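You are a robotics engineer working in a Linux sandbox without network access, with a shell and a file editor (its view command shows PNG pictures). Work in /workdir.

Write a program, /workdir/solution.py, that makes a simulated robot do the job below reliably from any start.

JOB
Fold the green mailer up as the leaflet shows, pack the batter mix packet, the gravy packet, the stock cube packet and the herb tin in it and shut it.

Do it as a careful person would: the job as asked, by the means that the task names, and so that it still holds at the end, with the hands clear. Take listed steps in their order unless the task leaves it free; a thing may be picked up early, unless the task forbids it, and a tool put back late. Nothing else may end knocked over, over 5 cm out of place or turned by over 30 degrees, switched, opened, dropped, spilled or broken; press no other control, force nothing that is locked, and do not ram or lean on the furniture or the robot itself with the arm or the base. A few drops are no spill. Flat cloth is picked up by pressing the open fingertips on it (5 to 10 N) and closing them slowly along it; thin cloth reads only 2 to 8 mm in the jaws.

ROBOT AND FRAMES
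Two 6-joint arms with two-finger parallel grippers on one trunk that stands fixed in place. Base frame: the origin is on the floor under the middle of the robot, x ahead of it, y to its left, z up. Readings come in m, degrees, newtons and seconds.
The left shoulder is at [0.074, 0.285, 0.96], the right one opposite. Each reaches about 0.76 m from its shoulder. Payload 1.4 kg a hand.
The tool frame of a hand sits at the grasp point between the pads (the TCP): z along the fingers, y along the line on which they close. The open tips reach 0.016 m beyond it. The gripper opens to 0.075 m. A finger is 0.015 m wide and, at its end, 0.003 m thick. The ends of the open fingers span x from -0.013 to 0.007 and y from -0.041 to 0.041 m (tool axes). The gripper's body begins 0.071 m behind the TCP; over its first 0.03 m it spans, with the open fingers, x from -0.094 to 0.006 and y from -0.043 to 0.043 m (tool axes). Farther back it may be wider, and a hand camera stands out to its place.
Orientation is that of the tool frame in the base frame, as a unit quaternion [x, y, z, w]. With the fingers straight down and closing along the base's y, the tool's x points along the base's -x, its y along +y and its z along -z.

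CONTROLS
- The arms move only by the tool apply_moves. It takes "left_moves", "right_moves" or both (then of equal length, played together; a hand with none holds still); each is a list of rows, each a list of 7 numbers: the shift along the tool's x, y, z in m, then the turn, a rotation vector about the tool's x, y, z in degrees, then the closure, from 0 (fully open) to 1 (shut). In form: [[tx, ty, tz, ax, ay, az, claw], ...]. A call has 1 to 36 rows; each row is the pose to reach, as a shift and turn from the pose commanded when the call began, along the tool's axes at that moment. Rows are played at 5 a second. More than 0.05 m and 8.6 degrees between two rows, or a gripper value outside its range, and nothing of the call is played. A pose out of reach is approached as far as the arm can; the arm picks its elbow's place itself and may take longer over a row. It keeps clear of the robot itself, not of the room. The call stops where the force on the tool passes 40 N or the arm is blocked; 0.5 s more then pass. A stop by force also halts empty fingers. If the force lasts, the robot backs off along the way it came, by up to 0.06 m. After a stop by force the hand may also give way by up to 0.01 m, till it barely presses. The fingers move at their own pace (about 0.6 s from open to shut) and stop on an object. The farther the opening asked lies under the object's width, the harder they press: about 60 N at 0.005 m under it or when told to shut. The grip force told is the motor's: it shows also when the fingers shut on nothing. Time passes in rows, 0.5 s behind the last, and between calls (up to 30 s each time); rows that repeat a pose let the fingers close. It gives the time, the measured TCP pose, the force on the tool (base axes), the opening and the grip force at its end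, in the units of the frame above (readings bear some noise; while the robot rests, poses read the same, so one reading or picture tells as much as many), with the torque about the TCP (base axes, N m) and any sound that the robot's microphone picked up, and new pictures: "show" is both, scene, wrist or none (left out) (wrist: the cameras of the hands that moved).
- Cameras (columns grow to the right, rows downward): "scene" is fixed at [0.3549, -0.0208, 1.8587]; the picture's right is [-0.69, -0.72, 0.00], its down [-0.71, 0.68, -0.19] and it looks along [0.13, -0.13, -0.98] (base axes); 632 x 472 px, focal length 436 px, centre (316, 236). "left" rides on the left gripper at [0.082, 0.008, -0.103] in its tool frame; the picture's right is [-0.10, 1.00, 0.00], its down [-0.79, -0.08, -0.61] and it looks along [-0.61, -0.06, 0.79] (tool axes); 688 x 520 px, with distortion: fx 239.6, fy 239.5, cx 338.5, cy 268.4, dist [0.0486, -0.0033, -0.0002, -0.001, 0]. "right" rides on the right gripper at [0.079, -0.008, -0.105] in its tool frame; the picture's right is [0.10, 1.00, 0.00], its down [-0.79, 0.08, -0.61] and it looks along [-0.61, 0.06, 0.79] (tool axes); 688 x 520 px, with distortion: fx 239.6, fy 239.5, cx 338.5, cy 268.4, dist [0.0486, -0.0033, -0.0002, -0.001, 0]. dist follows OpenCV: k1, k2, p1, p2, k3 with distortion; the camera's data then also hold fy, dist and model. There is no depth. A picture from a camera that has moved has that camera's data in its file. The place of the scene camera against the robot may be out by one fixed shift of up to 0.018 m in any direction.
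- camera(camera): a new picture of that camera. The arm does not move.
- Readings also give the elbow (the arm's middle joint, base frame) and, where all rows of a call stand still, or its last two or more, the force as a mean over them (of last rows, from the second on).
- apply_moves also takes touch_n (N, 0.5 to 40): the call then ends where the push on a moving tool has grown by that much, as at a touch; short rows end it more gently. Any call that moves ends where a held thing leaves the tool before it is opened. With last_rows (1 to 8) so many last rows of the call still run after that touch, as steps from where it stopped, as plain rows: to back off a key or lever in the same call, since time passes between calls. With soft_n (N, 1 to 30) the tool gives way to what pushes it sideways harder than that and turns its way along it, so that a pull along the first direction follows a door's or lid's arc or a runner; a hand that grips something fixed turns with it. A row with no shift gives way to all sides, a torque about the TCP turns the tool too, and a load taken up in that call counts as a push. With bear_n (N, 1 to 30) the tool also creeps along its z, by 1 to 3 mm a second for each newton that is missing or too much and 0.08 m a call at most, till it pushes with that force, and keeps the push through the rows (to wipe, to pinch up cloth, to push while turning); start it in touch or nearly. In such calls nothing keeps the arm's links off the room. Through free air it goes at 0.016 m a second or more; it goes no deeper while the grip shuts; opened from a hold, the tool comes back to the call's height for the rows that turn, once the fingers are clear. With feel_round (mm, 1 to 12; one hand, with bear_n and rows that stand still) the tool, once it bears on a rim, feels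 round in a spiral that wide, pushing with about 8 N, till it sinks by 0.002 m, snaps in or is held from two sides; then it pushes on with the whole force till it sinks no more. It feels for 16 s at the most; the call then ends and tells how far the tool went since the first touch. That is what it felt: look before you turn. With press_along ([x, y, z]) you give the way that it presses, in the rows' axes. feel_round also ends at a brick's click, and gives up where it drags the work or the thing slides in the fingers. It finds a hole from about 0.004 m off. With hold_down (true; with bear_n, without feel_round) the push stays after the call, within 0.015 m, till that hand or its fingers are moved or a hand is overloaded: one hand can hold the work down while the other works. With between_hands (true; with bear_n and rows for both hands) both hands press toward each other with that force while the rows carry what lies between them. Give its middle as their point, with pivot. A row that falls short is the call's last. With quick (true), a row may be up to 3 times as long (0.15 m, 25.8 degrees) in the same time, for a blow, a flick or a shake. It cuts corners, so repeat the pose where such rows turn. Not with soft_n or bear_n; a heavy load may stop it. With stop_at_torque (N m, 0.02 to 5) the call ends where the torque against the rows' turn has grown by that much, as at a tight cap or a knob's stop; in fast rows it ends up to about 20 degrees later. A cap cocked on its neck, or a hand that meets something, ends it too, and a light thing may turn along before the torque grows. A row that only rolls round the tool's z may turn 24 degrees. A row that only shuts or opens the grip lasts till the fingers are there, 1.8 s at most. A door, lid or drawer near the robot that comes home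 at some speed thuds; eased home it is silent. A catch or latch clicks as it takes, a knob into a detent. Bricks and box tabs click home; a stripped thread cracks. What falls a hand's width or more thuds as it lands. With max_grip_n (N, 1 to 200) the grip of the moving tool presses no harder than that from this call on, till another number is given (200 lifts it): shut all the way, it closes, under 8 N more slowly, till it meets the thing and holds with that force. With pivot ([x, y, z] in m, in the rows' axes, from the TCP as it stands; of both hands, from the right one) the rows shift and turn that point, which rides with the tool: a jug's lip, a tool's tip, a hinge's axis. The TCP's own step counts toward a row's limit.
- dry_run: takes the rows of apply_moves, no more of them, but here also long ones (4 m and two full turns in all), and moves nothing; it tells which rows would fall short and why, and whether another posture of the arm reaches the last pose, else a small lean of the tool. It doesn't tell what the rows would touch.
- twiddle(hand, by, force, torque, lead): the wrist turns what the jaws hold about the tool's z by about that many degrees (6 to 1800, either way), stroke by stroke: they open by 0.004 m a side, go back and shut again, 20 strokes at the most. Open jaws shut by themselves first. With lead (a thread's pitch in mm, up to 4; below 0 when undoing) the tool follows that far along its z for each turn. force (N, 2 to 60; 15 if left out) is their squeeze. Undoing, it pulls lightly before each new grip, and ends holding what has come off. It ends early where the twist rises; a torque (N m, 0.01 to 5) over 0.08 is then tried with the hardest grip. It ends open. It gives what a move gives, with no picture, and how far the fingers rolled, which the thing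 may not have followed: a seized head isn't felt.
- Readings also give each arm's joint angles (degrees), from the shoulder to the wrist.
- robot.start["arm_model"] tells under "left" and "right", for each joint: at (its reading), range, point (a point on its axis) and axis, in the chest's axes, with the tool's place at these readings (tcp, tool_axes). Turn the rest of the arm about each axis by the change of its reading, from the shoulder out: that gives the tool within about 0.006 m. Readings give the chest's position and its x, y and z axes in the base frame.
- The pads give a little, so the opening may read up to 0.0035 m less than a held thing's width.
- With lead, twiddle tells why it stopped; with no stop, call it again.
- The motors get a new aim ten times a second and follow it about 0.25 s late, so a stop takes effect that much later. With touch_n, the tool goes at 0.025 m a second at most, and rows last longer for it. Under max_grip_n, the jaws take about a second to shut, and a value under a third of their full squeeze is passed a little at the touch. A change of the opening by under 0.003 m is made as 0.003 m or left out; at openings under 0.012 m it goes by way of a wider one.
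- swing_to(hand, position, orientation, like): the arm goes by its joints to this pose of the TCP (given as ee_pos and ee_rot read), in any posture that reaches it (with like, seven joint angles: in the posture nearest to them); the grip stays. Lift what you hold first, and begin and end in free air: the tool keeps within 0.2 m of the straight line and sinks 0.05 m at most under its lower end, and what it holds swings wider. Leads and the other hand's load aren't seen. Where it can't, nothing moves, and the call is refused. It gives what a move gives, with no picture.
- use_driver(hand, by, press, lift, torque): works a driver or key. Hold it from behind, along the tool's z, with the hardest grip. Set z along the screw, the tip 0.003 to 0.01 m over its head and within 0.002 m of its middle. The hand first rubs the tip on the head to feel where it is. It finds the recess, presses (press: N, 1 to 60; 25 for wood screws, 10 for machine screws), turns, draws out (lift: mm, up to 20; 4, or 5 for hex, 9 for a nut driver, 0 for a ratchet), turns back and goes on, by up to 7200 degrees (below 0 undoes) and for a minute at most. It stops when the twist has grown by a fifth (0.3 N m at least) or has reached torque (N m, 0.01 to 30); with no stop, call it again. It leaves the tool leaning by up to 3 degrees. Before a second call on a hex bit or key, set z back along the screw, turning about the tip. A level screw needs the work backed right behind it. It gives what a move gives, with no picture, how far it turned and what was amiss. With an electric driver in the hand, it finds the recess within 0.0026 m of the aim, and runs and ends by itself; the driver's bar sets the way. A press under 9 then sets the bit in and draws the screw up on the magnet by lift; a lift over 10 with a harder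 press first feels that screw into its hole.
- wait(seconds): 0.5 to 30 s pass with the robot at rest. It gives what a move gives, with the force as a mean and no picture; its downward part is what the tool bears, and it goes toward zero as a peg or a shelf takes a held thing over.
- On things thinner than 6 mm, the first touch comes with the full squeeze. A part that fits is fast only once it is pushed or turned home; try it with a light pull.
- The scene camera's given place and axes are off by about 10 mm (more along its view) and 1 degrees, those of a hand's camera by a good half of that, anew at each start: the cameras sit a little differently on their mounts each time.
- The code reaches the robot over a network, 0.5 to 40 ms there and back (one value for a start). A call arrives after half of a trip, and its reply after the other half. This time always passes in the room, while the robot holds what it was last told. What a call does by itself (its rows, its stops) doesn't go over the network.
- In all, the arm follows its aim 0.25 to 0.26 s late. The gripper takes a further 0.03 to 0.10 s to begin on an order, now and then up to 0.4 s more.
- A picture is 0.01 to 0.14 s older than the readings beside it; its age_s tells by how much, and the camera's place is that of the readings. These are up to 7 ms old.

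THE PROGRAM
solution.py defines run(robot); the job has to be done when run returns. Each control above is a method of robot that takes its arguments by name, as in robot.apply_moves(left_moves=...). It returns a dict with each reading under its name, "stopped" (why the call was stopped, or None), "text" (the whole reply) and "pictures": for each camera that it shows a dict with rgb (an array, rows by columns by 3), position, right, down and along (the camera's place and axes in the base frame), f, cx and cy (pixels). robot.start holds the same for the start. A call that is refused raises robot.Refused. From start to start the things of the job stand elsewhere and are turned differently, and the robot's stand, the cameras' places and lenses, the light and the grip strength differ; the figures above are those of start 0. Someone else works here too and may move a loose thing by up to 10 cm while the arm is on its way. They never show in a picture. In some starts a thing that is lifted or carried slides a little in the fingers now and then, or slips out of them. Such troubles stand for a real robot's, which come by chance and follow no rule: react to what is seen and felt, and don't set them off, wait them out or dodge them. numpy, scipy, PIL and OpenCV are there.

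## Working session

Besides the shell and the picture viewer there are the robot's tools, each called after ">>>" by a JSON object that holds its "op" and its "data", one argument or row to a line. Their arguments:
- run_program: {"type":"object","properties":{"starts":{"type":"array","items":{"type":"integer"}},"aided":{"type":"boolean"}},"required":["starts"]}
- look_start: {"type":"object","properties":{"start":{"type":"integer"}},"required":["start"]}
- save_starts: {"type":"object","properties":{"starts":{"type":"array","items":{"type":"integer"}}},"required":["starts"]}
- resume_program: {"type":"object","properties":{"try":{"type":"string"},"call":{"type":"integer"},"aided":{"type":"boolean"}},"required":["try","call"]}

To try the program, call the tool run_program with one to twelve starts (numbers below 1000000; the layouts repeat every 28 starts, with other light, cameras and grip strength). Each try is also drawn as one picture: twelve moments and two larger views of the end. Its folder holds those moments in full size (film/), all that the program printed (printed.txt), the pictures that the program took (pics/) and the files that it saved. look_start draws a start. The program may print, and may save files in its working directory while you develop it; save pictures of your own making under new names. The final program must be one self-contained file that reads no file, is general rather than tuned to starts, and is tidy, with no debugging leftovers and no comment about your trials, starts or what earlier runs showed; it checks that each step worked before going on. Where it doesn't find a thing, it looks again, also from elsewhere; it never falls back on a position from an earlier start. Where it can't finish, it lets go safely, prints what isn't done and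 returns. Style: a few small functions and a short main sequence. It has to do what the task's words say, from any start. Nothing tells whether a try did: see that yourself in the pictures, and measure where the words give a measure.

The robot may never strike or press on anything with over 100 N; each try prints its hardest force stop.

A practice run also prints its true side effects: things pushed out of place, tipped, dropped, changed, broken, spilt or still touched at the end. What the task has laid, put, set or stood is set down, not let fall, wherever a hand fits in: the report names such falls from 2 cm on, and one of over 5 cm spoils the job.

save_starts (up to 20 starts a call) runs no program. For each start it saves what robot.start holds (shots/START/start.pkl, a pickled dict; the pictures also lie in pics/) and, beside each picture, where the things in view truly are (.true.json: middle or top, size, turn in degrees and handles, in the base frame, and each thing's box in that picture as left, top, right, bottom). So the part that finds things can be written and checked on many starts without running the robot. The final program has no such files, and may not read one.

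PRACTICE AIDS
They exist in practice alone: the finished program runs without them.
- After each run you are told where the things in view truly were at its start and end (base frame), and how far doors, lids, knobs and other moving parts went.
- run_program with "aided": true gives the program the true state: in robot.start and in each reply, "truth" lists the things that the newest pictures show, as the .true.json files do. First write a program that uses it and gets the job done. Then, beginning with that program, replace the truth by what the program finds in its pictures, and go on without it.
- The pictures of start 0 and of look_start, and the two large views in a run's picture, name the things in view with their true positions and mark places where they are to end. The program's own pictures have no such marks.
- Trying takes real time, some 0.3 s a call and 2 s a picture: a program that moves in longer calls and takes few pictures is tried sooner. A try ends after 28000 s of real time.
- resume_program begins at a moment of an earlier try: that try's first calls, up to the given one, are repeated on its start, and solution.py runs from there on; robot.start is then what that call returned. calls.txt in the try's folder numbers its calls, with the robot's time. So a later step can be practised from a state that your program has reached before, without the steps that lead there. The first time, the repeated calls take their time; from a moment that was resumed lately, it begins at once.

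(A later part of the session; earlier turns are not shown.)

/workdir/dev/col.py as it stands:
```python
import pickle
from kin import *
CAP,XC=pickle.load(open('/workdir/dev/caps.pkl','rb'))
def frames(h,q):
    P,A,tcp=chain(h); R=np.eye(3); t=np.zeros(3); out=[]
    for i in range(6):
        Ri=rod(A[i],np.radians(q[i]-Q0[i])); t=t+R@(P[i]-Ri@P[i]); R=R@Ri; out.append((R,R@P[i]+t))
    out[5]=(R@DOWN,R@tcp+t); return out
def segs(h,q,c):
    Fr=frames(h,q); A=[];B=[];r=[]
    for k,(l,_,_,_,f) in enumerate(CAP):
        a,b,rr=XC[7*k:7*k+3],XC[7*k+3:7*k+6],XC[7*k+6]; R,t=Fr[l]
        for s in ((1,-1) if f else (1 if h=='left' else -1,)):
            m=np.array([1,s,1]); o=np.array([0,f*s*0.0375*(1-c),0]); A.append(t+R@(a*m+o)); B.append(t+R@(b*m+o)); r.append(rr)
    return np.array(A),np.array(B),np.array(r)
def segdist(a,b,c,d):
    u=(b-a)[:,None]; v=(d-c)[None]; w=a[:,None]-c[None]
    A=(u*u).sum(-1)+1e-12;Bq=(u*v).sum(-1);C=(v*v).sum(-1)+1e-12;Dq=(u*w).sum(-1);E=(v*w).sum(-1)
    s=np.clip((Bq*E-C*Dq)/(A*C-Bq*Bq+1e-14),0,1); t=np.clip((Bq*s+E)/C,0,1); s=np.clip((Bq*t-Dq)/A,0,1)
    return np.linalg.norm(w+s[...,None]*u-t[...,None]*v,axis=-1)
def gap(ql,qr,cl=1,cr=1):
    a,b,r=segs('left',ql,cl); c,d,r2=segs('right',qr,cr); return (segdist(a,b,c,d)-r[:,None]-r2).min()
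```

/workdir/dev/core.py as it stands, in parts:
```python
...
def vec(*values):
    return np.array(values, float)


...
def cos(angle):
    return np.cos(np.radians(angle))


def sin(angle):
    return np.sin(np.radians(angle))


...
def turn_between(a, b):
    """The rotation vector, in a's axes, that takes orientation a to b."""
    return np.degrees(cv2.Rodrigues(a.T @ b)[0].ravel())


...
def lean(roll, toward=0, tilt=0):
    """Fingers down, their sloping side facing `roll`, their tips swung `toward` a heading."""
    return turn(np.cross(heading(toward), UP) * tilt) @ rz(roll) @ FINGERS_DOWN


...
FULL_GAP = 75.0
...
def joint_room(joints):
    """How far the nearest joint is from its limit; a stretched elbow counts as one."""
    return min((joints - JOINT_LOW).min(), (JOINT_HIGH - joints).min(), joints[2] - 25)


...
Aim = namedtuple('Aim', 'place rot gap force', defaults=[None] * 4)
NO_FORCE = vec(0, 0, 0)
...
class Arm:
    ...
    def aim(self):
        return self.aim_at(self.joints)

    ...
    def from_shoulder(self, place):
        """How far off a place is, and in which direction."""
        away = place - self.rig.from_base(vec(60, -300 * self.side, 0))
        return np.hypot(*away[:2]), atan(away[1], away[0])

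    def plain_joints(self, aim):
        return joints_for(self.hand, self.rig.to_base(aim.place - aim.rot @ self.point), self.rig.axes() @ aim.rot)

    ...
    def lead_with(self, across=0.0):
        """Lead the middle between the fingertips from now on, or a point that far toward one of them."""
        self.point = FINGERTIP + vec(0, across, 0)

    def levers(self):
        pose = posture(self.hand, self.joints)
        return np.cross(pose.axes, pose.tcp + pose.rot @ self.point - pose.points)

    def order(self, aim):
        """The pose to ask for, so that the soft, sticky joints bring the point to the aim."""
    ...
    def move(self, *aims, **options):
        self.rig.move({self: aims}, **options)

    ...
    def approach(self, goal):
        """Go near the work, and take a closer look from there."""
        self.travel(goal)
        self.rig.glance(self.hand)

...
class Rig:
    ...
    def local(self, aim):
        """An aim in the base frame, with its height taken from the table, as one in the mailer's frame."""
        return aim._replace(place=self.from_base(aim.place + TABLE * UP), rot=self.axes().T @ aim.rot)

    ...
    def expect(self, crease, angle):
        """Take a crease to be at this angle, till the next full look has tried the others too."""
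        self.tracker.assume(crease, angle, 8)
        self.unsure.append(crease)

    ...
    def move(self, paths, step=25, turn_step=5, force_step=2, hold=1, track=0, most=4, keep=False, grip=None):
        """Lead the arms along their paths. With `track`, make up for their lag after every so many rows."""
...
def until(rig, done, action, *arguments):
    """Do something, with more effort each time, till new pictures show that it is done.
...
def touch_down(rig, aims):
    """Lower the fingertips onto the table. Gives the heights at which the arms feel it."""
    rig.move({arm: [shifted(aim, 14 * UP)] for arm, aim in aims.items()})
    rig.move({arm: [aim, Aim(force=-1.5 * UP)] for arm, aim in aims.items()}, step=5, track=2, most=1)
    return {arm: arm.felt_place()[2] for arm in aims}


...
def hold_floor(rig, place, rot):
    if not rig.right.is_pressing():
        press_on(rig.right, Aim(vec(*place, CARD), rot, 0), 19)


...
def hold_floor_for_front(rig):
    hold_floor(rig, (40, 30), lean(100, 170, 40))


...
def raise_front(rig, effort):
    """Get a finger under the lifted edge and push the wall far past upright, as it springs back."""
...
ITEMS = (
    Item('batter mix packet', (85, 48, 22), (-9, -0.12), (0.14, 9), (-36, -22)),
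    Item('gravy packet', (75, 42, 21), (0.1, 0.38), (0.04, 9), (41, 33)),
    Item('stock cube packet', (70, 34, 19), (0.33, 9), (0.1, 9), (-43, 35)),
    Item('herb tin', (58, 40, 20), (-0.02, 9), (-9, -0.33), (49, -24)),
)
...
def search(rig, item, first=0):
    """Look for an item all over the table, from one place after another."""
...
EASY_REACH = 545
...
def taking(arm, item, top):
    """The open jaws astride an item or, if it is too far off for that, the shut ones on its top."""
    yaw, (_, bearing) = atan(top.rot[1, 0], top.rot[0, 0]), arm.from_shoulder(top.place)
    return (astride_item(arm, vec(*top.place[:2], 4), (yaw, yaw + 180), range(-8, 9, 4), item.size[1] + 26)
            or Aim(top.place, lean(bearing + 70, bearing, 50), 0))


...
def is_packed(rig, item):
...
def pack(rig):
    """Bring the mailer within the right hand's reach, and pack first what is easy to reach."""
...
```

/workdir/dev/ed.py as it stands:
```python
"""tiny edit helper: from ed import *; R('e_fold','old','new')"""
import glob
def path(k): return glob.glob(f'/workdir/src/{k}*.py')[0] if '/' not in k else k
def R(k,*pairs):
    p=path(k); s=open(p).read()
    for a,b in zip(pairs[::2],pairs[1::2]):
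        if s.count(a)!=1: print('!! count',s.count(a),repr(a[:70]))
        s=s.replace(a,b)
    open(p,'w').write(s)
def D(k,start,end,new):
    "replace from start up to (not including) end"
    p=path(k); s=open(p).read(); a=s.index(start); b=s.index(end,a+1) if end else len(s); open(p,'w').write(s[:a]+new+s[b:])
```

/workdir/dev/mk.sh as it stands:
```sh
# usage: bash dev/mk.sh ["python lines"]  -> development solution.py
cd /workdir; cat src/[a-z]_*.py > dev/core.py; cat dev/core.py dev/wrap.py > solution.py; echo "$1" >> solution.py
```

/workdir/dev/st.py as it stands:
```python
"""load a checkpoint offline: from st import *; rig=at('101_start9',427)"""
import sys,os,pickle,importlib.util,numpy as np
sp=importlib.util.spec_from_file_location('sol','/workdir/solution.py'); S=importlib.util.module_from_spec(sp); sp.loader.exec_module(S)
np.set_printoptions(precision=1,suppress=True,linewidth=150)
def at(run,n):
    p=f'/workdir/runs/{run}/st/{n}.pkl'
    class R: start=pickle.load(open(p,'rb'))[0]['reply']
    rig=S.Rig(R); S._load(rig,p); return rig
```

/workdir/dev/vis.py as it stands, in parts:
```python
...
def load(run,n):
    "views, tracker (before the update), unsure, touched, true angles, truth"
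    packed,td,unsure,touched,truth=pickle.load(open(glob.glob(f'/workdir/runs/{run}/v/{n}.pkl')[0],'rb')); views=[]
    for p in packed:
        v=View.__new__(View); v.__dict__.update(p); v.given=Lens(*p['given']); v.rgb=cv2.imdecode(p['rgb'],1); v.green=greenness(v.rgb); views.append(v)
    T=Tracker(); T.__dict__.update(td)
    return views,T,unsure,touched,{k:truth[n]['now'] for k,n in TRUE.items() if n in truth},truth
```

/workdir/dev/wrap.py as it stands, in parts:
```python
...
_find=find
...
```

```bash
cd /workdir; cd dev; python3 - <<'E'
from ed import *
R('f',"np.log(np.float32(unlettered) + 15 + 0.23 * np.percentile(unlettered, 85))","np.log(unlettered + np.float32(15 + 0.23 * np.percentile(unlettered, 85)))")
E
cd ..; for s in 7 21 13; do echo "-- $s"; sed -n '/lift_front_edge 0/,/raise_front l/p' runs/110_start$s/log.txt | cut -c1-170; done
```

```text
-- 7
== #70 lift_front_edge 0 t=90 real=118
#72 LOOK r 0.86 d(2 2 0) err(10 3 0)
#74 press_on<hold_floor r(41 31 11) e(1 1 -2) F(2 -1 1) g0 
#77 press_on<hold_floor r(37 33 5) e(-3 3 2) F(2 -2 3) g0 
#78 press_on<hold_floor r(41 31 -1) e(1 1 -4) F(3 0 22) g0 
#80 LOOK l 0.91 d(-3 1 0) err(7 0 0)
#81 touch_down l(-32 -143 14) e(-2 -3 0) F(0 0 0) g75 
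#84 touch_down l(-29 -139 -1) e(1 1 -1) F(-1 0 1) g75 
#85 lift_front_edge l(-29 -131 -2) e(1 -3 -1) F(1 -6 1) g75 r(38 33 0) e(1 0 -4) F(4 0 24) g0 
#86 lift_front_edge l(-34 -121 7) e(-4 6 -1) F(-2 -11 -4) g75 r(40 31 -3) e(3 -1 -6) F(5 5 23) g0 M+(-1 5 -3 t0) F=7 
#87 lift_front_edge l(-10 -24 70) e(20 78 20) F(1 -1 -1) g75 r(40 32 -3) e(3 -1 -6) F(3 5 20) g0 F=0 
#88 lift_front_edge l(-30 -141 35) e(0 5 0) F(1 1 -1) g75 r(39 35 -1) e(2 2 -4) F(4 0 23) g0 
#89 lift_front_edge l(-27 -131 80) e(3 7 1) F(0 -1 0) g75 
#92 LOOK sl 0.99 at(389 176 -94) err(10 3 0) F~8/0
== #92 lift_front_edge 1 t=129 real=178
#94 LOOK l 0.89 d(-2 1 0) err(9 4 0)
#95 touch_down l(-31 -143 14) e(-1 -3 0) F(-1 0 1) g75 
#98 touch_down l(-30 -141 -1) e(0 -1 -1) F(0 0 2) g75 
#99 lift_front_edge l(-30 -131 -1) e(0 -3 0) F(2 -5 3) g75 r(42 27 -2) e(2 2 -5) F(4 1 22) g0 
#100 lift_front_edge l(-37 -117 8) e(-7 11 0) F(-2 -12 -2) g75 r(44 27 -3) e(4 1 -6) F(3 9 21) g0 M+(-3 11 -4 t0) F=8 
#101 lift_front_edge l(-11 -11 75) e(19 91 26) F(0 -1 0) g75 r(44 27 -2) e(4 2 -6) F(4 5 22) g0 F=0 
#102 lift_front_edge l(-32 -140 35) e(-2 6 1) F(0 0 0) g75 r(42 32 0) e(2 6 -3) F(3 0 21) g0 
#103 lift_front_edge l(-28 -130 78) e(2 8 0) F(1 1 0) g75 
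#106 LOOK sl 0.97 at(398 178 -98) err(8 4 0) F~7/0
== #106 lift_front_edge 2 t=158 real=226
-- 21
== #39 lift_front_edge 0 t=54 real=69
#41 LOOK r 0.85 d(0 0 -1) err(6 -8 -2)
#43 press_on<hold_floor r(40 30 12) e(0 0 -1) F(2 -3 1) g0 
#46 press_on<hold_floor r(37 33 7) e(-3 3 4) F(1 2 5) g0 
#47 press_on<hold_floor r(41 28 -1) e(1 -2 -4) F(2 0 23) g0 
#49 LOOK l 0.90 d(-1 -1 0) err(6 -9 -3)
#50 touch_down l(-32 -141 13) e(-2 -1 -1) F(-1 1 1) g75 
#53 touch_down l(-30 -140 -2) e(0 0 -2) F(0 0 0) g75 
#54 lift_front_edge l(-30 -138 -4) e(0 -10 -2) F(1 -7 4) g75 r(38 27 -1) e(0 -3 -4) F(3 1 22) g0 
#55 lift_front_edge l(-28 -136 -4) e(2 -8 -11) F(2 -13 -11) g75 r(37 24 -1) e(-1 -6 -4) F(3 6 23) g0 
#56 lift_front_edge l(-6 -25 67) e(24 76 19) F(0 -1 -1) g75 r(37 25 -1) e(-1 -5 -4) F(0 6 21) g0 
#57 lift_front_edge l(-30 -140 33) e(0 6 0) F(1 1 -1) g75 r(39 28 -1) e(1 -2 -4) F(2 1 22) g0 
#58 lift_front_edge l(-28 -128 80) e(2 10 2) F(1 0 -1) g75 
#61 LOOK sl 0.97 at(383 169 -88) err(6 -8 -1) F~2/0
== #61 lift_front_edge 1 t=93 real=127
#63 LOOK l 0.90 d(-1 -1 0) err(5 -9 -1)
#64 touch_down l(-32 -142 14) e(-2 -2 0) F(1 1 1) g75 
#67 touch_down l(-31 -141 -2) e(-1 -1 -2) F(0 0 1) g75 
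#68 lift_front_edge l(-30 -139 -4) e(0 -11 -2) F(0 -6 3) g75 r(40 27 -1) e(0 -3 -4) F(1 0 22) g0 
#69 lift_front_edge l(-28 -136 -4) e(2 -9 -10) F(3 -15 -10) g75 r(38 23 -1) e(-1 -6 -4) F(3 8 22) g0 
#70 lift_front_edge l(-4 -16 70) e(26 86 22) F(0 -1 -1) g75 r(39 24 -1) e(-1 -6 -4) F(1 5 22) g0 
#71 lift_front_edge l(-31 -143 33) e(-1 3 0) F(1 1 0) g75 r(41 28 -1) e(1 -2 -4) F(2 1 20) g0 
#72 lift_front_edge l(-26 -132 75) e(4 6 -2) F(0 1 0) g75 
#75 LOOK sl 0.97 at(383 169 -89) err(6 -9 -2) F~3/0
== #75 lift_front_edge 2 t=122 real=172
-- 13
== #64 lift_front_edge 0 t=82 real=105
#66 LOOK r 0.86 d(0 -1 -1) err(0 4 0)
#68 press_on<hold_floor r(42 30 11) e(2 0 -2) F(2 -2 1) g0 
#71 press_on<hold_floor r(39 32 3) e(-1 2 0) F(2 0 4) g0 
#72 press_on<hold_floor r(43 27 -3) e(3 -3 -6) F(3 1 21) g0 
#74 LOOK l 0.88 d(-2 1 0) err(-1 2 0)
#75 touch_down l(-30 -141 13) e(0 -1 -1) F(-1 1 0) g75 
#78 touch_down l(-31 -142 -2) e(-1 -2 -2) F(-1 1 1) g75 
#79 lift_front_edge l(-29 -129 -4) e(1 -1 -3) F(0 -5 1) g75 r(42 28 -4) e(4 -3 -7) F(1 0 22) g0 
#80 lift_front_edge l(-32 -121 4) e(-2 6 -3) F(-2 -10 -4) g75 r(42 26 -4) e(4 -5 -7) F(2 8 21) g0 M+(-1 4 -2 t0) F=7 
#81 lift_front_edge l(-27 -71 52) e(3 31 3) F(-1 -4 0) g75 r(42 27 -4) e(4 -4 -7) F(4 4 22) g0 M+(0 2 -1 t0) F=76 
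#82 lift_front_edge l(-30 -142 32) e(0 4 -2) F(1 1 -1) g75 r(42 32 -2) e(4 0 -5) F(3 0 22) g0 F=38 
#83 lift_front_edge l(-25 -133 78) e(5 5 -1) F(1 -1 0) g75 
#86 LOOK sl 0.97 at(384 169 -89) err(1 5 1) F~36/38
#88 LOOK l 0.96 d(-1 0 0) err(0 5 0)
#90 raise_front l(-27 -128 27) e(2 1 -1) F(0 0 2) g75 
```

```bash
cd /workdir/dev; python3 - <<'E'
from ed import *
D('e',"def hold_floor_for_front(","def raise_front(",'''def hold_floor_for_front(rig):
    hold_floor(rig, (5, 35), lean(100, 170, 42))


def lift_front_edge(rig, effort):
    """Press on the flat wall's edge and draw it up by friction, while the other hand holds against that."""
    def lifting(angle):
        push = np.interp(angle, [12, 30, 45, 66], [20 + 1.5 * effort, 12, 11, 8])
        return Aim(edge + 61.5 * vec(0, 1 - cos(angle), sin(angle)),
                   force=vec(0, push, np.interp(angle, [0, 22, 66], [0, 3, -3])))

    def with_counter(aims):
        return {arm: aims, rig.right: [Aim(force=holding - aim.force[1] * vec(0, 0.8, 0.3)) for aim in aims]}

    hold_floor_for_front(rig)
    arm, holding = rig.left, rig.right.aim().force
    arm.lead_with(-FULL_GAP / 2)
    arm.approach(Aim(vec(-30, -140, 70), lean(0, 90, 8), FULL_GAP))
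    edge = vec(-30, -128, touch_down(rig, {arm: Aim(vec(-30, -140, 0))})[arm])
    rig.expect('front', 25)
    rig.move(with_counter([Aim(edge, force=vec(0, 3, -1.5)), lifting(0)]), step=4, hold=0)
    rig.move(with_counter([*map(lifting, np.linspace(6, 55, 8))]), step=4, force_step=3, hold=5)
    rig.move(with_counter([Aim(lifting(55).place - vec(0, 15, 20), force=NO_FORCE),
                           Aim(edge + vec(0, -18, 35), force=NO_FORCE)]), step=10, force_step=5, hold=0)
    arm.move(Aim(edge + vec(0, -10, 80)), hold=0)


''')
E
cd ..; cat > dev/pk.txt <<'E'
def _pk(rig):
    for item in sorted(ITEMS, key=lambda item: max(rig.right.from_shoulder(search(rig, item).place)[0], EASY_REACH)):
        until(rig, lambda: is_packed(rig, item), pack_item, item)
STEPS=STEPS[:3]+(('pack',_pk),)
STOP=r'front.* [2]$'
E
bash dev/mk.sh "$(cat dev/pk.txt); RESUME='/workdir/runs/110_start7/st/70.pkl'"; cd dev; python3 - <<'E'
from st import *
import vis
rig=at('110_start7',70); v=vis.load('110_start7',70)[0][0]
for it in S.ITEMS:
    top=S._find(rig,v,it,rig.local(S.Aim(S.vec(500,-60,24),np.eye(3))),(300,480)); a=S.taking(rig.right,it,top); print(top.place,a.place,a.rot[:,2],a.gap)
E
```

```text
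[337.77 293.83  24.  ] [337.77 293.83  24.  ] [-0.17  0.75 -0.64] 0
[335.58 217.3   24.  ] [335.58 217.3    4.  ] [-0.2   0.14 -0.97] 68
[333.38 142.27  24.  ] [333.38 142.27   4.  ] [ 0.21  0.   -0.98] 60Traceback (most recent call last):
  File "<stdin>", line 5, in <module>
  File "/workdir/solution.py", line 1568, in taking
    yaw, (_, bearing) = atan(top.rot[1, 0], top.rot[0, 0]), arm.from_shoulder(top.place)
                             ^^^^^^^
AttributeError: 'NoneType' object has no attribute 'rot'
```

>>> {"op": "resume_program", "data": {
  "try": "110_start7",
  "call": 70,
  "aided": true
}}

```text
start 7: the program ran to its end; ended at 167 s after 50 calls; force stops 0; side effects: none; picture: runs/111_start7/film.png
truly, at the start (base frame, m): green mailer middle [0.451, 0.272, 0.741], turned -142.0 degrees; batter mix packet middle [0.659, -0.172, 0.755], turned -89.0 degrees; green mailer inside top [0.453, 0.269, 0.743], turned -142.0 degrees; gravy packet middle [0.585, -0.17, 0.754], turned -94.0 degrees; stock cube packet middle [0.511, -0.167, 0.753], turned -90.0 degrees; herb tin middle [0.437, -0.164, 0.754], turned -95.0 degrees; green mailer right inner wall middle [0.283, 0.141, 0.741], turned to 0.0 degrees (shut 90.0, open 0.0); green mailer right wall top middle [0.311, 0.163, 0.741], turned to 0.0 degrees (shut 90.0, open 0.0); green mailer right outer wall middle [0.339, 0.185, 0.741], turned to 0.0 degrees (shut 90.0, open 0.0); green mailer right back ear middle [0.404, 0.112, 0.741], turned to 0.0 degrees (shut 90.0, open 0.0); green mailer right front ear middle [0.284, 0.266, 0.741], turned to -0.0 degrees (shut 90.0, open 0.0); green mailer right lid wing middle [0.477, 0.042, 0.741], turned to 0.0 degrees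 (shut 90.0, open 0.0); green mailer back wall middle [0.512, 0.194, 0.741], turned to -0.0 degrees (shut 90.0, open 0.0); green mailer front wall middle [0.39, 0.35, 0.741], turned to 0.0 degrees (shut 90.0, open 0.0); green mailer lid middle [0.572, 0.117, 0.741], turned to 0.0 degrees (shut 90.0, open 0.0); pot stand frame middle [0.555, -0.565, 0.749], turned -90.0 degrees
truly, at the end (base frame, m): green mailer middle [0.374, 0.171, 0.741], turned -92.0 degrees; batter mix packet middle [0.659, -0.172, 0.755], turned -89.0 degrees; green mailer inside top [0.378, 0.17, 0.743], turned -92.0 degrees; gravy packet middle [0.585, -0.17, 0.754], turned -94.0 degrees; stock cube packet middle [0.511, -0.167, 0.753], turned -90.0 degrees; herb tin middle [0.437, -0.164, 0.754], turned -95.0 degrees; green mailer right inner wall middle [0.367, -0.041, 0.742], turned to 0.0 degrees (shut 90.0, open 0.0); green mailer right wall top middle [0.368, -0.006, 0.742], turned to 0.0 degrees (shut 90.0, open 0.0); green mailer right outer wall middle [0.37, 0.03, 0.742], turned to 0.0 degrees (shut 90.0, open 0.0); green mailer right front ear middle [0.272, 0.039, 0.742], turned to 0.0 degrees (shut 90.0, open 0.0); green mailer left wall top middle [0.38, 0.347, 0.742], turned to 0.2 degrees (shut 90.0, open 0.0); green mailer left inner wall middle [0.381, 0.383, 0.742], turned to 0.0 degrees (shut 90.0, open 0.0); green mailer left outer wall middle [0.379, 0.312, 0.742], turned to 0.0 degrees (shut 90.0, open 0.0); green mailer left front ear middle [0.281, 0.309, 0.742], turned to 0.0 degrees (shut 90.0, open 0.0); green mailer left back ear middle [0.477, 0.302, 0.742], turned to 0.0 degrees (shut 90.0, open 0.0); green mailer right back ear middle [0.468, 0.033, 0.742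], turned to 0.0 degrees (shut 90.0, open 0.0)
truly, parts that move: green mailer right inner wall turns from 90 (shut) to 0 (open) degrees: 0 at the start, 0 to 0 on the way, 0 at the end; green mailer right wall top turns from 90 (shut) to 0 (open) degrees: 0 at the start, 0 to 0 on the way, 0 at the end; green mailer right outer wall turns from 90 (shut) to 0 (open) degrees: 0 at the start, 0 to 0.1 on the way, 0 at the end; green mailer right back ear turns from 90 (shut) to 0 (open) degrees: 0 at the start, 0 to 0 on the way, 0 at the end; green mailer right front ear turns from 90 (shut) to 0 (open) degrees: -0 at the start, -0 to -0 on the way, 0 at the end; green mailer right lid wing turns from 90 (shut) to 0 (open) degrees: 0 at the start, 0 to 0 on the way, 0 at the end; green mailer back wall turns from 90 (shut) to 0 (open) degrees: -0 at the start, -0 to -0 on the way, 0 at the end; green mailer front wall turns from 90 (shut) to 0 (open) degrees: 0 at the start, 0 to 0.4 on the way, 0.4 at the end
Stopped in lift_front_edge: stopped in row 13 (right hand): the arm was blocked; the commanded pose is now the measured one
Stopped in lift_front_edge: stopped in row 14 (right hand): the arm was blocked; the commanded pose is now the measured one
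== #120 lift_front_edge 2 t=167 real=190
```

```bash
cd /workdir; cut -c1-160 runs/111_start7/log.txt | grep -v "LOOK r\|LOOK l"
```

```text
== #70 raise_front 0 t=90 real=92
== #70 lift_front_edge 0 t=90 real=92
#74 press_on<hold_floor r(6 36 11) e(1 1 -2) F(1 -2 1) g0 
#77 press_on<hold_floor r(3 38 5) e(-2 3 2) F(1 -1 5) g0 
#78 press_on<hold_floor r(8 36 -2) e(3 1 -5) F(3 0 23) g0 
#81 touch_down l(-32 -143 14) e(-2 -3 0) F(-1 1 2) g75 
#84 touch_down l(-30 -142 -2) e(0 -2 -2) F(-1 0 0) g75 
   !#85 stopped stopped in row 13 (right hand): the arm was blocked; the commanded pose is now the measured one
#85 lift_front_edge l(-30 -130 -1) e(0 0 0) F(0 -1 0) g75 r(3 34 4) e(0 0 0) F(-1 0 1) g0 
#90 withdraw<let_go r(5 33 65) e(3 -1 -14) F(0 0 0) g0 
#95 LOOK slr 0.96 at(383 174 -91) err(10 2 0) F~1/0
== #95 lift_front_edge 1 t=128 real=141
#96 travel<approach r(39 24 54) e(7 -7 -19) F(2 -3 1) g0 
#99 press_on<hold_floor r(6 34 9) e(1 -1 -4) F(3 -2 0) g0 
#102 press_on<hold_floor r(4 36 6) e(-1 1 3) F(1 -1 5) g0 
#103 press_on<hold_floor r(8 34 -1) e(3 -1 -4) F(5 -2 24) g0 
#106 touch_down l(-29 -139 14) e(1 1 0) F(0 0 1) g75 
#109 touch_down l(-29 -139 -2) e(1 1 -2) F(1 -1 3) g75 
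   !#110 stopped stopped in row 14 (right hand): the arm was blocked; the commanded pose is now the measured one
#110 lift_front_edge l(-30 -129 0) e(0 0 0) F(0 -1 0) g75 r(8 27 3) e(0 0 0) F(-1 0 2) g0 M+(1 2 -1 t0) 
#120 LOOK slr 0.96 at(384 174 -91) err(10 3 1) F~1/0
== #120 lift_front_edge 2 t=167 real=190
```

```bash
cd /workdir; grep -l "was blocked" runs/*/log.txt runs/*/printed.txt 2>/dev/null | head -20; sed -n '85,86p' runs/111_start7/calls.txt | cut -c1-300; cd dev; python3 - <<'E'
from st import *
vec=S.vec
rig=at('110_start7',70)
def defl(arm,aim,F):
    arm.trim=np.zeros(6); a=arm.order(aim._replace(force=vec(0,0,0))); b=arm.order(aim._replace(force=vec(*F)))
    return f"{F} d={np.linalg.norm(b.place-a.place):.0f} turn={np.linalg.norm(S.turn_between(a.rot,b.rot)):.0f} q={arm.levers()@arm.force/S.JOINT_STIFFNESS}"
R,L=rig.right,rig.left
for F in ((0,0,-19),(0,-8,-19),(0,-12,-23.5),(0,-14.4,-24.4),(0,-16,-25)): print('R',defl(R,S.Aim(vec(5,35,3),S.lean(100,170,42),0),F))
for l in ((100,170,40),(180,170,30),(150,150,30),(200,200,40),(200,215,45)):
    a=S.Aim(vec(25,30,3),S.lean(*l),0); print(l,round(S.joint_room(R.plain_joints(a))),defl(R,a,(0,-12,-20)))
L.lead_with(-37.5)
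for F in ((0,13.5,0),(0,18,0),(0,20,0)): print('L',defl(L,S.Aim(vec(-30,-128,0),S.lean(0,90,8),75),F))
E
```

```text
runs/091_start9/log.txt
runs/099_start9/log.txt
runs/111_start7/log.txt
runs/091_start9/printed.txt
runs/099_start9/printed.txt
runs/111_start7/printed.txt
85 113.5 s apply_moves
86 114.7 s apply_moves
R (0, 0, -19) d=147 turn=24 q=[ 0.   7.5  4.3 10.9  9.  -2.8]
R (0, -8, -19) d=182 turn=31 q=[ 2.6  8.4  5.7 17.9  2.3 -2.4]
R (0, -12, -23.5) d=230 turn=41 q=[ 4.  10.6  7.4 24.   1.1 -2.9]
R (0, -14.4, -24.4) d=247 turn=45 q=[ 4.8 11.2  8.1 26.6 -0.5 -2.9]
R (0, -16, -25) d=257 turn=48 q=[ 5.3 11.7  8.5 28.3 -1.6 -2.9]
(100, 170, 40) 52 (0, -12, -20) d=199 turn=37 q=[ 3.8  9.   6.6 21.4 -0.3 -2.3]
(180, 170, 30) 40 (0, -12, -20) d=193 turn=36 q=[ 3.8  8.9  6.3 19.5 -7.5  3.1]
(150, 150, 30) 43 (0, -12, -20) d=196 turn=37 q=[ 3.8  8.9  6.3 19.8 -8.9  2.4]
(200, 200, 40) 29 (0, -12, -20) d=176 turn=34 q=[ 3.8  9.   6.1 17.4 -0.3  2.4]
(200, 215, 45) -39 (0, -12, -20) d=155 turn=30 q=[ 3.8  9.   5.5 13.8  3.7  1.7]
L (0, 13.5, 0) d=112 turn=23 q=[ -0.8  -1.8  -3.8 -16.8   7.4  -3.2]
L (0, 18, 0) d=149 turn=31 q=[ -1.1  -2.4  -5.1 -22.4   9.9  -4.3]
L (0, 20, 0) d=165 turn=34 q=[ -1.2  -2.6  -5.7 -24.9  11.   -4.8]
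```

```bash
cd /workdir; grep -B2 -A1 "was blocked" runs/091_start9/log.txt runs/099_start9/log.txt | cut -d/ -f2- | cut -c1-210; ls runs/111_start7; grep -h "blocked" runs/*/printed.txt runs/*/*.txt | cut -c1-100 | sort | uniq -c | sort -rn | head
```

```text
091_start9/log.txt-#478 LOOK slr 0.85 at(347 300 -128) err(8 -9 -1) B~74/72 Tk~1/14 RW~-1/-24 RO~23/20 RT~5/29 RI~23/3
091_start9/log.txt-== #478 fold_side right 2 t=657 real=1103
091_start9/log.txt:   !#479 stopped stopped in row 5 (left hand): the arm was blocked (arm near the other arm); the commanded pose is now the meas
091_start9/log.txt-   !#479 right hand out of reach, approached as f row 5 (row 5: the arm would meet the other arm; short by 0.003 m and 1.0 degrees)
--
099_start9/log.txt-#357 press_on<seat_side r(101 -2 82) e(-1 3 2) F(0 1 1) g38 
099_start9/log.txt-#360 press_on<seat_side r(100 -3 72) e(-2 2 2) F(1 0 1) g38 RI=81 
099_start9/log.txt:   !#361 stopped stopped in row 6 (right hand): the arm was blocked; the commanded pose is now the measured one
099_start9/log.txt-   !#361 the right forearm leant on something, up 
calls.txt
film
film.png
log.txt
pics
printed.txt
solution.py
st
v
      2 Stopped in lift_front_edge: stopped in row 14 (right hand): the arm was blocked; the commanded pose 
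      2 Stopped in lift_front_edge: stopped in row 13 (right hand): the arm was blocked; the commanded pose 
      2 Stopped in fold_side: stopped in row 6 (right hand): the arm was blocked; the commanded pose is now 
      2 Stopped in fold_side: stopped in row 5 (left hand): the arm was blocked (arm near the other arm); th
      1    !#85 stopped stopped in row 13 (right hand): the arm was blocked; the commanded pose is now the m
      1    !#479 stopped stopped in row 5 (left hand): the arm was blocked (arm near the other arm); the com
      1    !#361 stopped stopped in row 6 (right hand): the arm was blocked; the commanded pose is now the m
      1    !#110 stopped stopped in row 14 (right hand): the arm was blocked; the commanded pose is now the 
```

```bash
cd /workdir/dev; python3 - <<'E'
from st import *
vec=S.vec
rig=at('110_start7',70)
R,L=rig.right,rig.left
L.lead_with(-37.5)
for sy in (176,240):
  rig.tracker.state[1]=sy
  for p in ((5,35),(15,30),(40,30)):
    for l in ((100,170,40),(110,185,42),(120,195,45),(130,190,40),(190,180,34)):
        a=S.Aim(vec(*p,3),S.lean(*l),0); R.trim=np.zeros(6); o=R.order(a._replace(force=vec(0,0,0))); b=R.order(a._replace(force=vec(0,-11.5,-19)))
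        g=[S._armgap(L.plain_joints(S.Aim(vec(-30,y,z),S.lean(0,t,k))),R.plain_joints(a),0,1)*1000 for y,z,t,k in ((-128,0,90,8),(-70,55,90,8),(-20,28,45,25))]
        print(sy,p,l,round(S.joint_room(R.plain_joints(a))),round(np.linalg.norm(b.place-o.place)),round(np.linalg.norm(S.turn_between(o.rot,b.rot))),np.round(g))
E
```

```text
176 (5, 35) (100, 170, 40) 44 196 35 [28. 16. 17.]
176 (5, 35) (110, 185, 42) 28 175 31 [49. 26.  9.]
176 (5, 35) (120, 195, 45) 7 160 28 [60. 28.  8.]
176 (5, 35) (130, 190, 40) 13 165 30 [50. 11. 24.]
176 (5, 35) (190, 180, 34) 32 192 36 [  9. -29.   3.]
176 (15, 30) (100, 170, 40) 49 194 35 [32. 10. 23.]
176 (15, 30) (110, 185, 42) 34 172 31 [44. 18. 16.]
176 (15, 30) (120, 195, 45) 18 158 28 [54. 20. 16.]
176 (15, 30) (130, 190, 40) 22 164 30 [44.  3. 21.]
176 (15, 30) (190, 180, 34) 38 190 36 [  4. -19.   0.]
176 (40, 30) (100, 170, 40) 55 188 35 [32.  6. 32.]
176 (40, 30) (110, 185, 42) 42 167 31 [48. 13. 29.]
176 (40, 30) (120, 195, 45) 28 153 28 [59. 16. 32.]
176 (40, 30) (130, 190, 40) 32 159 30 [49.  3. 12.]
176 (40, 30) (190, 180, 34) 47 187 35 [ 3. -2.  8.]
240 (5, 35) (100, 170, 40) 15 210 36 [28. 16. 17.]
240 (5, 35) (110, 185, 42) -37 197 34 [ 28. -16.   2.]
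240 (5, 35) (120, 195, 45) -58 196 33 [13. 16. 87.]
240 (5, 35) (130, 190, 40) -56 198 35 [15.  5. 65.]
240 (5, 35) (190, 180, 34) -36 208 37 [-15. -12.   5.]
240 (15, 30) (100, 170, 40) 24 207 36 [32. 10. 23.]
240 (15, 30) (110, 185, 42) -27 188 33 [46.  9. 15.]
240 (15, 30) (120, 195, 45) -48 187 32 [17. 11. 49.]
240 (15, 30) (130, 190, 40) -45 189 33 [ 23. -11.  41.]
240 (15, 30) (190, 180, 34) -26 199 36 [-10. -21.  -2.]
240 (40, 30) (100, 170, 40) 36 202 36 [32.  6. 32.]
240 (40, 30) (110, 185, 42) 17 180 32 [48. 13. 29.]
240 (40, 30) (120, 195, 45) -32 171 30 [45. 17. 20.]
240 (40, 30) (130, 190, 40) -28 173 31 [27. 21. 10.]
240 (40, 30) (190, 180, 34) 20 195 36 [ 3. -2.  8.]
```

```bash
cd /workdir/dev; python3 - <<'E'
from ed import *
R('e',"hold_floor(rig, (5, 35), lean(100, 170, 42))","hold_floor(rig, (22, 33), lean(105, 178, 42))","[20 + 1.5 * effort, 12, 11, 8]","[17 + effort, 12, 11, 8]","vec(0, 0.8, 0.3)","vec(0, 0.68, 0.05)")
R('/workdir/dev/wrap.py',"            if 'left_ee_pos' in r:","            if r.get('stopped') and 'blocked' in r['stopped']: open('blocked.txt','a').write(r['text']+'\\n')\n            if 'left_ee_pos' in r:")
E
cd ..; bash dev/mk.sh "$(cat dev/pk.txt); RESUME='/workdir/runs/110_start7/st/70.pkl'"
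```

```text
(no output)
```

>>> {"op": "resume_program", "data": {
  "try": "110_start7",
  "call": 70,
  "aided": true
}}

```text
start 7: the program ran to its end; ended at 245 s after 103 calls; force stops 0; side effects: none; picture: runs/112_start7/film.png
truly, at the start (base frame, m): green mailer middle [0.451, 0.272, 0.741], turned -142.0 degrees; batter mix packet middle [0.659, -0.172, 0.755], turned -89.0 degrees; green mailer inside top [0.453, 0.269, 0.743], turned -142.0 degrees; gravy packet middle [0.585, -0.17, 0.754], turned -94.0 degrees; stock cube packet middle [0.511, -0.167, 0.753], turned -90.0 degrees; herb tin middle [0.437, -0.164, 0.754], turned -95.0 degrees; green mailer right inner wall middle [0.283, 0.141, 0.741], turned to 0.0 degrees (shut 90.0, open 0.0); green mailer right wall top middle [0.311, 0.163, 0.741], turned to 0.0 degrees (shut 90.0, open 0.0); green mailer right outer wall middle [0.339, 0.185, 0.741], turned to 0.0 degrees (shut 90.0, open 0.0); green mailer right back ear middle [0.404, 0.112, 0.741], turned to 0.0 degrees (shut 90.0, open 0.0); green mailer right front ear middle [0.284, 0.266, 0.741], turned to -0.0 degrees (shut 90.0, open 0.0); green mailer right lid wing middle [0.477, 0.042, 0.741], turned to 0.0 degrees (shut 90.0, open 0.0); green mailer back wall middle [0.512, 0.194, 0.741], turned to -0.0 degrees (shut 90.0, open 0.0); green mailer front wall middle [0.39, 0.35, 0.741], turned to 0.0 degrees (shut 90.0, open 0.0); green mailer lid middle [0.572, 0.117, 0.741], turned to 0.0 degrees (shut 90.0, open 0.0); pot stand frame middle [0.555, -0.565, 0.749], turned -90.0 degrees
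truly, at the end (base frame, m): green mailer middle [0.388, 0.171, 0.741], turned -97.0 degrees; batter mix packet middle [0.659, -0.172, 0.755], turned -89.0 degrees; green mailer inside top [0.392, 0.171, 0.743], turned -97.0 degrees; gravy packet middle [0.585, -0.17, 0.754], turned -94.0 degrees; stock cube packet middle [0.428, 0.214, 0.752], turned 77.0 degrees; herb tin middle [0.437, -0.164, 0.754], turned -95.0 degrees; green mailer front wall middle [0.32, 0.18, 0.774], turned to 86.9 degrees (shut 90.0, open 0.0); green mailer back wall middle [0.486, 0.159, 0.741], turned to 0.0 degrees (shut 90.0, open 0.0); green mailer left front ear middle [0.325, 0.313, 0.772], turned to -23.3 degrees (shut 90.0, open 0.0); green mailer right front ear middle [0.292, 0.05, 0.772], turned to -23.3 degrees (shut 90.0, open 0.0); green mailer right outer wall middle [0.37, 0.031, 0.742], turned to 0.0 degrees (shut 90.0, open 0.0); green mailer left wall top middle [0.41, 0.347, 0.742], turned to 0.1 degrees (shut 90.0, open 0.0); green mailer left inner wall middle [0.414, 0.382, 0.742], turned to -0.0 degrees (shut 90.0, open 0.0); green mailer left outer wall middle [0.405, 0.311, 0.742], turned to 0.0 degrees (shut 90.0, open 0.0); green mailer right back ear middle [0.468, 0.025, 0.742], turned to 0.1 degrees (shut 90.0, open 0.0); green mailer right wall top middle [0.366, -0.004, 0.742], turned to 0.1 degrees (shut 90.0, open 0.0)
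truly, parts that move: green mailer right inner wall turns from 90 (shut) to 0 (open) degrees: 0 at the start, 0 to 0 on the way, 0 at the end; green mailer right wall top turns from 90 (shut) to 0 (open) degrees: 0 at the start, 0 to 0.1 on the way, 0.1 at the end; green mailer right outer wall turns from 90 (shut) to 0 (open) degrees: 0 at the start, 0 to 0.1 on the way, 0 at the end; green mailer right back ear turns from 90 (shut) to 0 (open) degrees: 0 at the start, 0 to 0.1 on the way, 0.1 at the end; green mailer right front ear turns from 90 (shut) to 0 (open) degrees: -0 at the start, -51.6 to -0 on the way, -23.3 at the end; green mailer right lid wing turns from 90 (shut) to 0 (open) degrees: 0 at the start, 0 to 0 on the way, 0 at the end; green mailer back wall turns from 90 (shut) to 0 (open) degrees: -0 at the start, -0 to -0 on the way, 0 at the end; green mailer front wall turns from 90 (shut) to 0 (open) degrees: 0 at the start, 0 to 153.2 on the way, 86.9 at the end
EXC PicklingError("Can't pickle <class '<run_path>.Item'>: import of module '<run_path>' failed") [('run', 1800)]
```

```bash
cd /workdir; cut -c1-160 runs/112_start7/log.txt | grep -v "LOOK r\|LOOK l"
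```

```text
== #70 raise_front 0 t=90 real=0
== #70 lift_front_edge 0 t=90 real=0
#74 press_on<hold_floor r(22 34 11) e(0 1 -2) F(2 -2 1) g0 
#77 press_on<hold_floor r(21 35 5) e(-1 2 2) F(3 -2 5) g0 
#78 press_on<hold_floor r(25 34 -1) e(3 1 -4) F(5 -2 24) g0 
#81 touch_down l(-32 -142 13) e(-2 -2 -1) F(-1 1 2) g75 
#84 touch_down l(-29 -140 -1) e(1 0 -1) F(0 0 1) g75 
#85 lift_front_edge l(-33 -120 -1) e(-3 8 1) F(-2 -15 1) g75 r(25 31 -6) e(6 -5 -9) F(4 10 23) g0 M+(-1 6 -2 t0) 
#86 lift_front_edge l(-10 -28 69) e(20 74 20) F(-1 -1 -1) g75 r(23 34 -3) e(5 -2 -6) F(3 6 23) g0 M+(0 2 -1 t0) F=8 
#87 lift_front_edge l(-33 -143 35) e(-3 3 1) F(1 1 -1) g75 r(22 38 -1) e(3 3 -4) F(4 -1 23) g0 
#88 lift_front_edge l(-27 -131 79) e(3 7 0) F(0 0 -1) g75 
#91 LOOK sl 0.98 at(390 176 -93) err(9 3 1) F~9/8
== #91 lift_front_edge 1 t=126 real=55
#94 touch_down l(-32 -142 12) e(-2 -2 -2) F(0 1 1) g75 
#97 touch_down l(-30 -142 -1) e(0 -2 -1) F(1 1 1) g75 
#98 lift_front_edge l(-36 -114 1) e(-6 14 2) F(-2 -15 2) g75 r(27 23 -3) e(6 -3 -6) F(2 11 20) g0 M+(-1 9 -3 t0) F=11 
#99 lift_front_edge l(-26 -57 57) e(4 44 8) F(-1 -5 -2) g75 r(27 26 -3) e(5 -1 -6) F(5 4 24) g0 F=89 
#100 lift_front_edge l(-32 -140 35) e(-2 6 2) F(0 1 -1) g75 r(26 30 -1) e(4 3 -4) F(5 1 22) g0 F=45 
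#101 lift_front_edge l(-29 -130 79) e(1 8 0) F(0 0 -1) g75 
#104 LOOK sl 0.98 at(399 177 -97) err(9 4 0) F~45/45
#108 raise_front l(-29 -122 36) e(0 1 1) F(-1 -1 1) g75 
#109 raise_front l(-28 -100 39) e(1 12 3) F(0 -7 4) g75 F=58 
#119 raise_front l(-31 -23 30) e(-1 -3 1) F(-1 -8 14) g75 F=148 LFe=-31 RFe=-31 
#121 raise_front l(-29 -91 100) e(0 2 -1) F(0 0 -1) g75 F=87 LFe=-23 RFe=-23 
#128 LOOK slr 0.95 at(399 177 -97) err(9 3 0) F~87/87 LFe~-22/-23 RFe~-24/-23
== #128 STEP pack t=190 real=146
#130 FIND r batte 0.95 at(311 318 8) err(18 2 0)
#132 FIND r gravy 0.93 at(319 242 3) err(16 2 0)
#134 FIND r stock 0.98 at(326 165 7) err(13 0 0)
#136 FIND r herb  0.84 at(334 92 1) err(14 -1 -1)
== #136 pack_item stock 0 t=197 real=155
#138 FIND r stock 0.98 at(326 165 7) err(13 0 0)
#140 FIND r stock 0.90 at(319 162 7) err(10 8 0)
#143 lower r(314 161 37) e(0 0 -4) F(1 1 0) g60 
#148 lower r(320 160 3) e(1 -1 -1) F(-1 0 3) g60 
#149 pick_up r(320 160 3) e(0 -1 -2) F(0 0 3) g60 
#150 grip r(320 160 3) e(1 -1 -2) F(0 0 0) g33 stock(507 -167 13 -90 0)
#151 pick_up r(322 157 54) e(2 -4 -6) F(1 -1 -2) g33 stock(504 -168 63 -90 1) 
#152 travel<set_in r(191 -1 91) e(1 -1 -4) F(-1 2 -2) g33 stock(362 -19 99 87 23) 
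#153 travel<approach r(12 10 75) e(3 -5 -9) F(3 -2 0) g33 stock(398 158 83 88 23) 
#158 lower r(-28 30 39) e(0 1 2) F(2 -1 1) g33 stock(423 198 47 88 25) 
#163 lower r(-50 38 14) e(-7 3 10) F(3 -2 5) g33 M+(-2 0 0 t0) stock(435 218 23 85 19) 
#166 withdraw<set_down r(5 17 90) e(-5 3 4) F(-2 1 0) g43 M+(4 -1 0 t0) stock(428 214 12 77 0) 
#171 LOOK slr 0.95 at(396 175 -97) err(8 4 0)
PACK #173 stock share 1.09 off(-5 -1 0 y-6 t0)
EXC PicklingError("Can't pickle <class '<run_path>.Item'>: import of module '<run_path>' failed") [('run', 1800)]
```

```bash
cd /workdir/dev; python3 - <<'E'
from ed import *
R('e',"np.interp(angle, [12, 30, 45, 66], [17 + effort, 12, 11, 8])","np.interp(angle, [25, 45, 66], [17.5 + 0.7 * effort, 11, 8])","[0, 22, 66], [0, 3, -3]","[0, 12, 66], [0, 2, -4]")
R('f',"taken.add(item)","taken.add(item.name)","if item not in rig.taken","if item.name not in rig.taken",
"""    folding_spot, rig.spot =""","""    def remoteness(item):
        aim = taking(rig.right, item, search(rig, item))
        return 0 if aim.gap else rig.right.from_shoulder(aim.place)[0]

    folding_spot, rig.spot =""","key=lambda item: max(rig.right.from_shoulder(search(rig, item).place)[0], EASY_REACH))","key=remoteness)",
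"EASY_REACH = 545","EASY_REACH = 515","EASY_REACH + 30","EASY_REACH")
E
cd ..; cat > dev/pk.txt <<'E'
def _pk(rig):
    global on_spot
    on_spot=lambda rig:True
    pack(rig)
STEPS=STEPS[:3]+(('pack',_pk),)
STOP=r'front.* [2]$'
E
bash dev/mk.sh "$(cat dev/pk.txt)"
```

```text
(no output)
```

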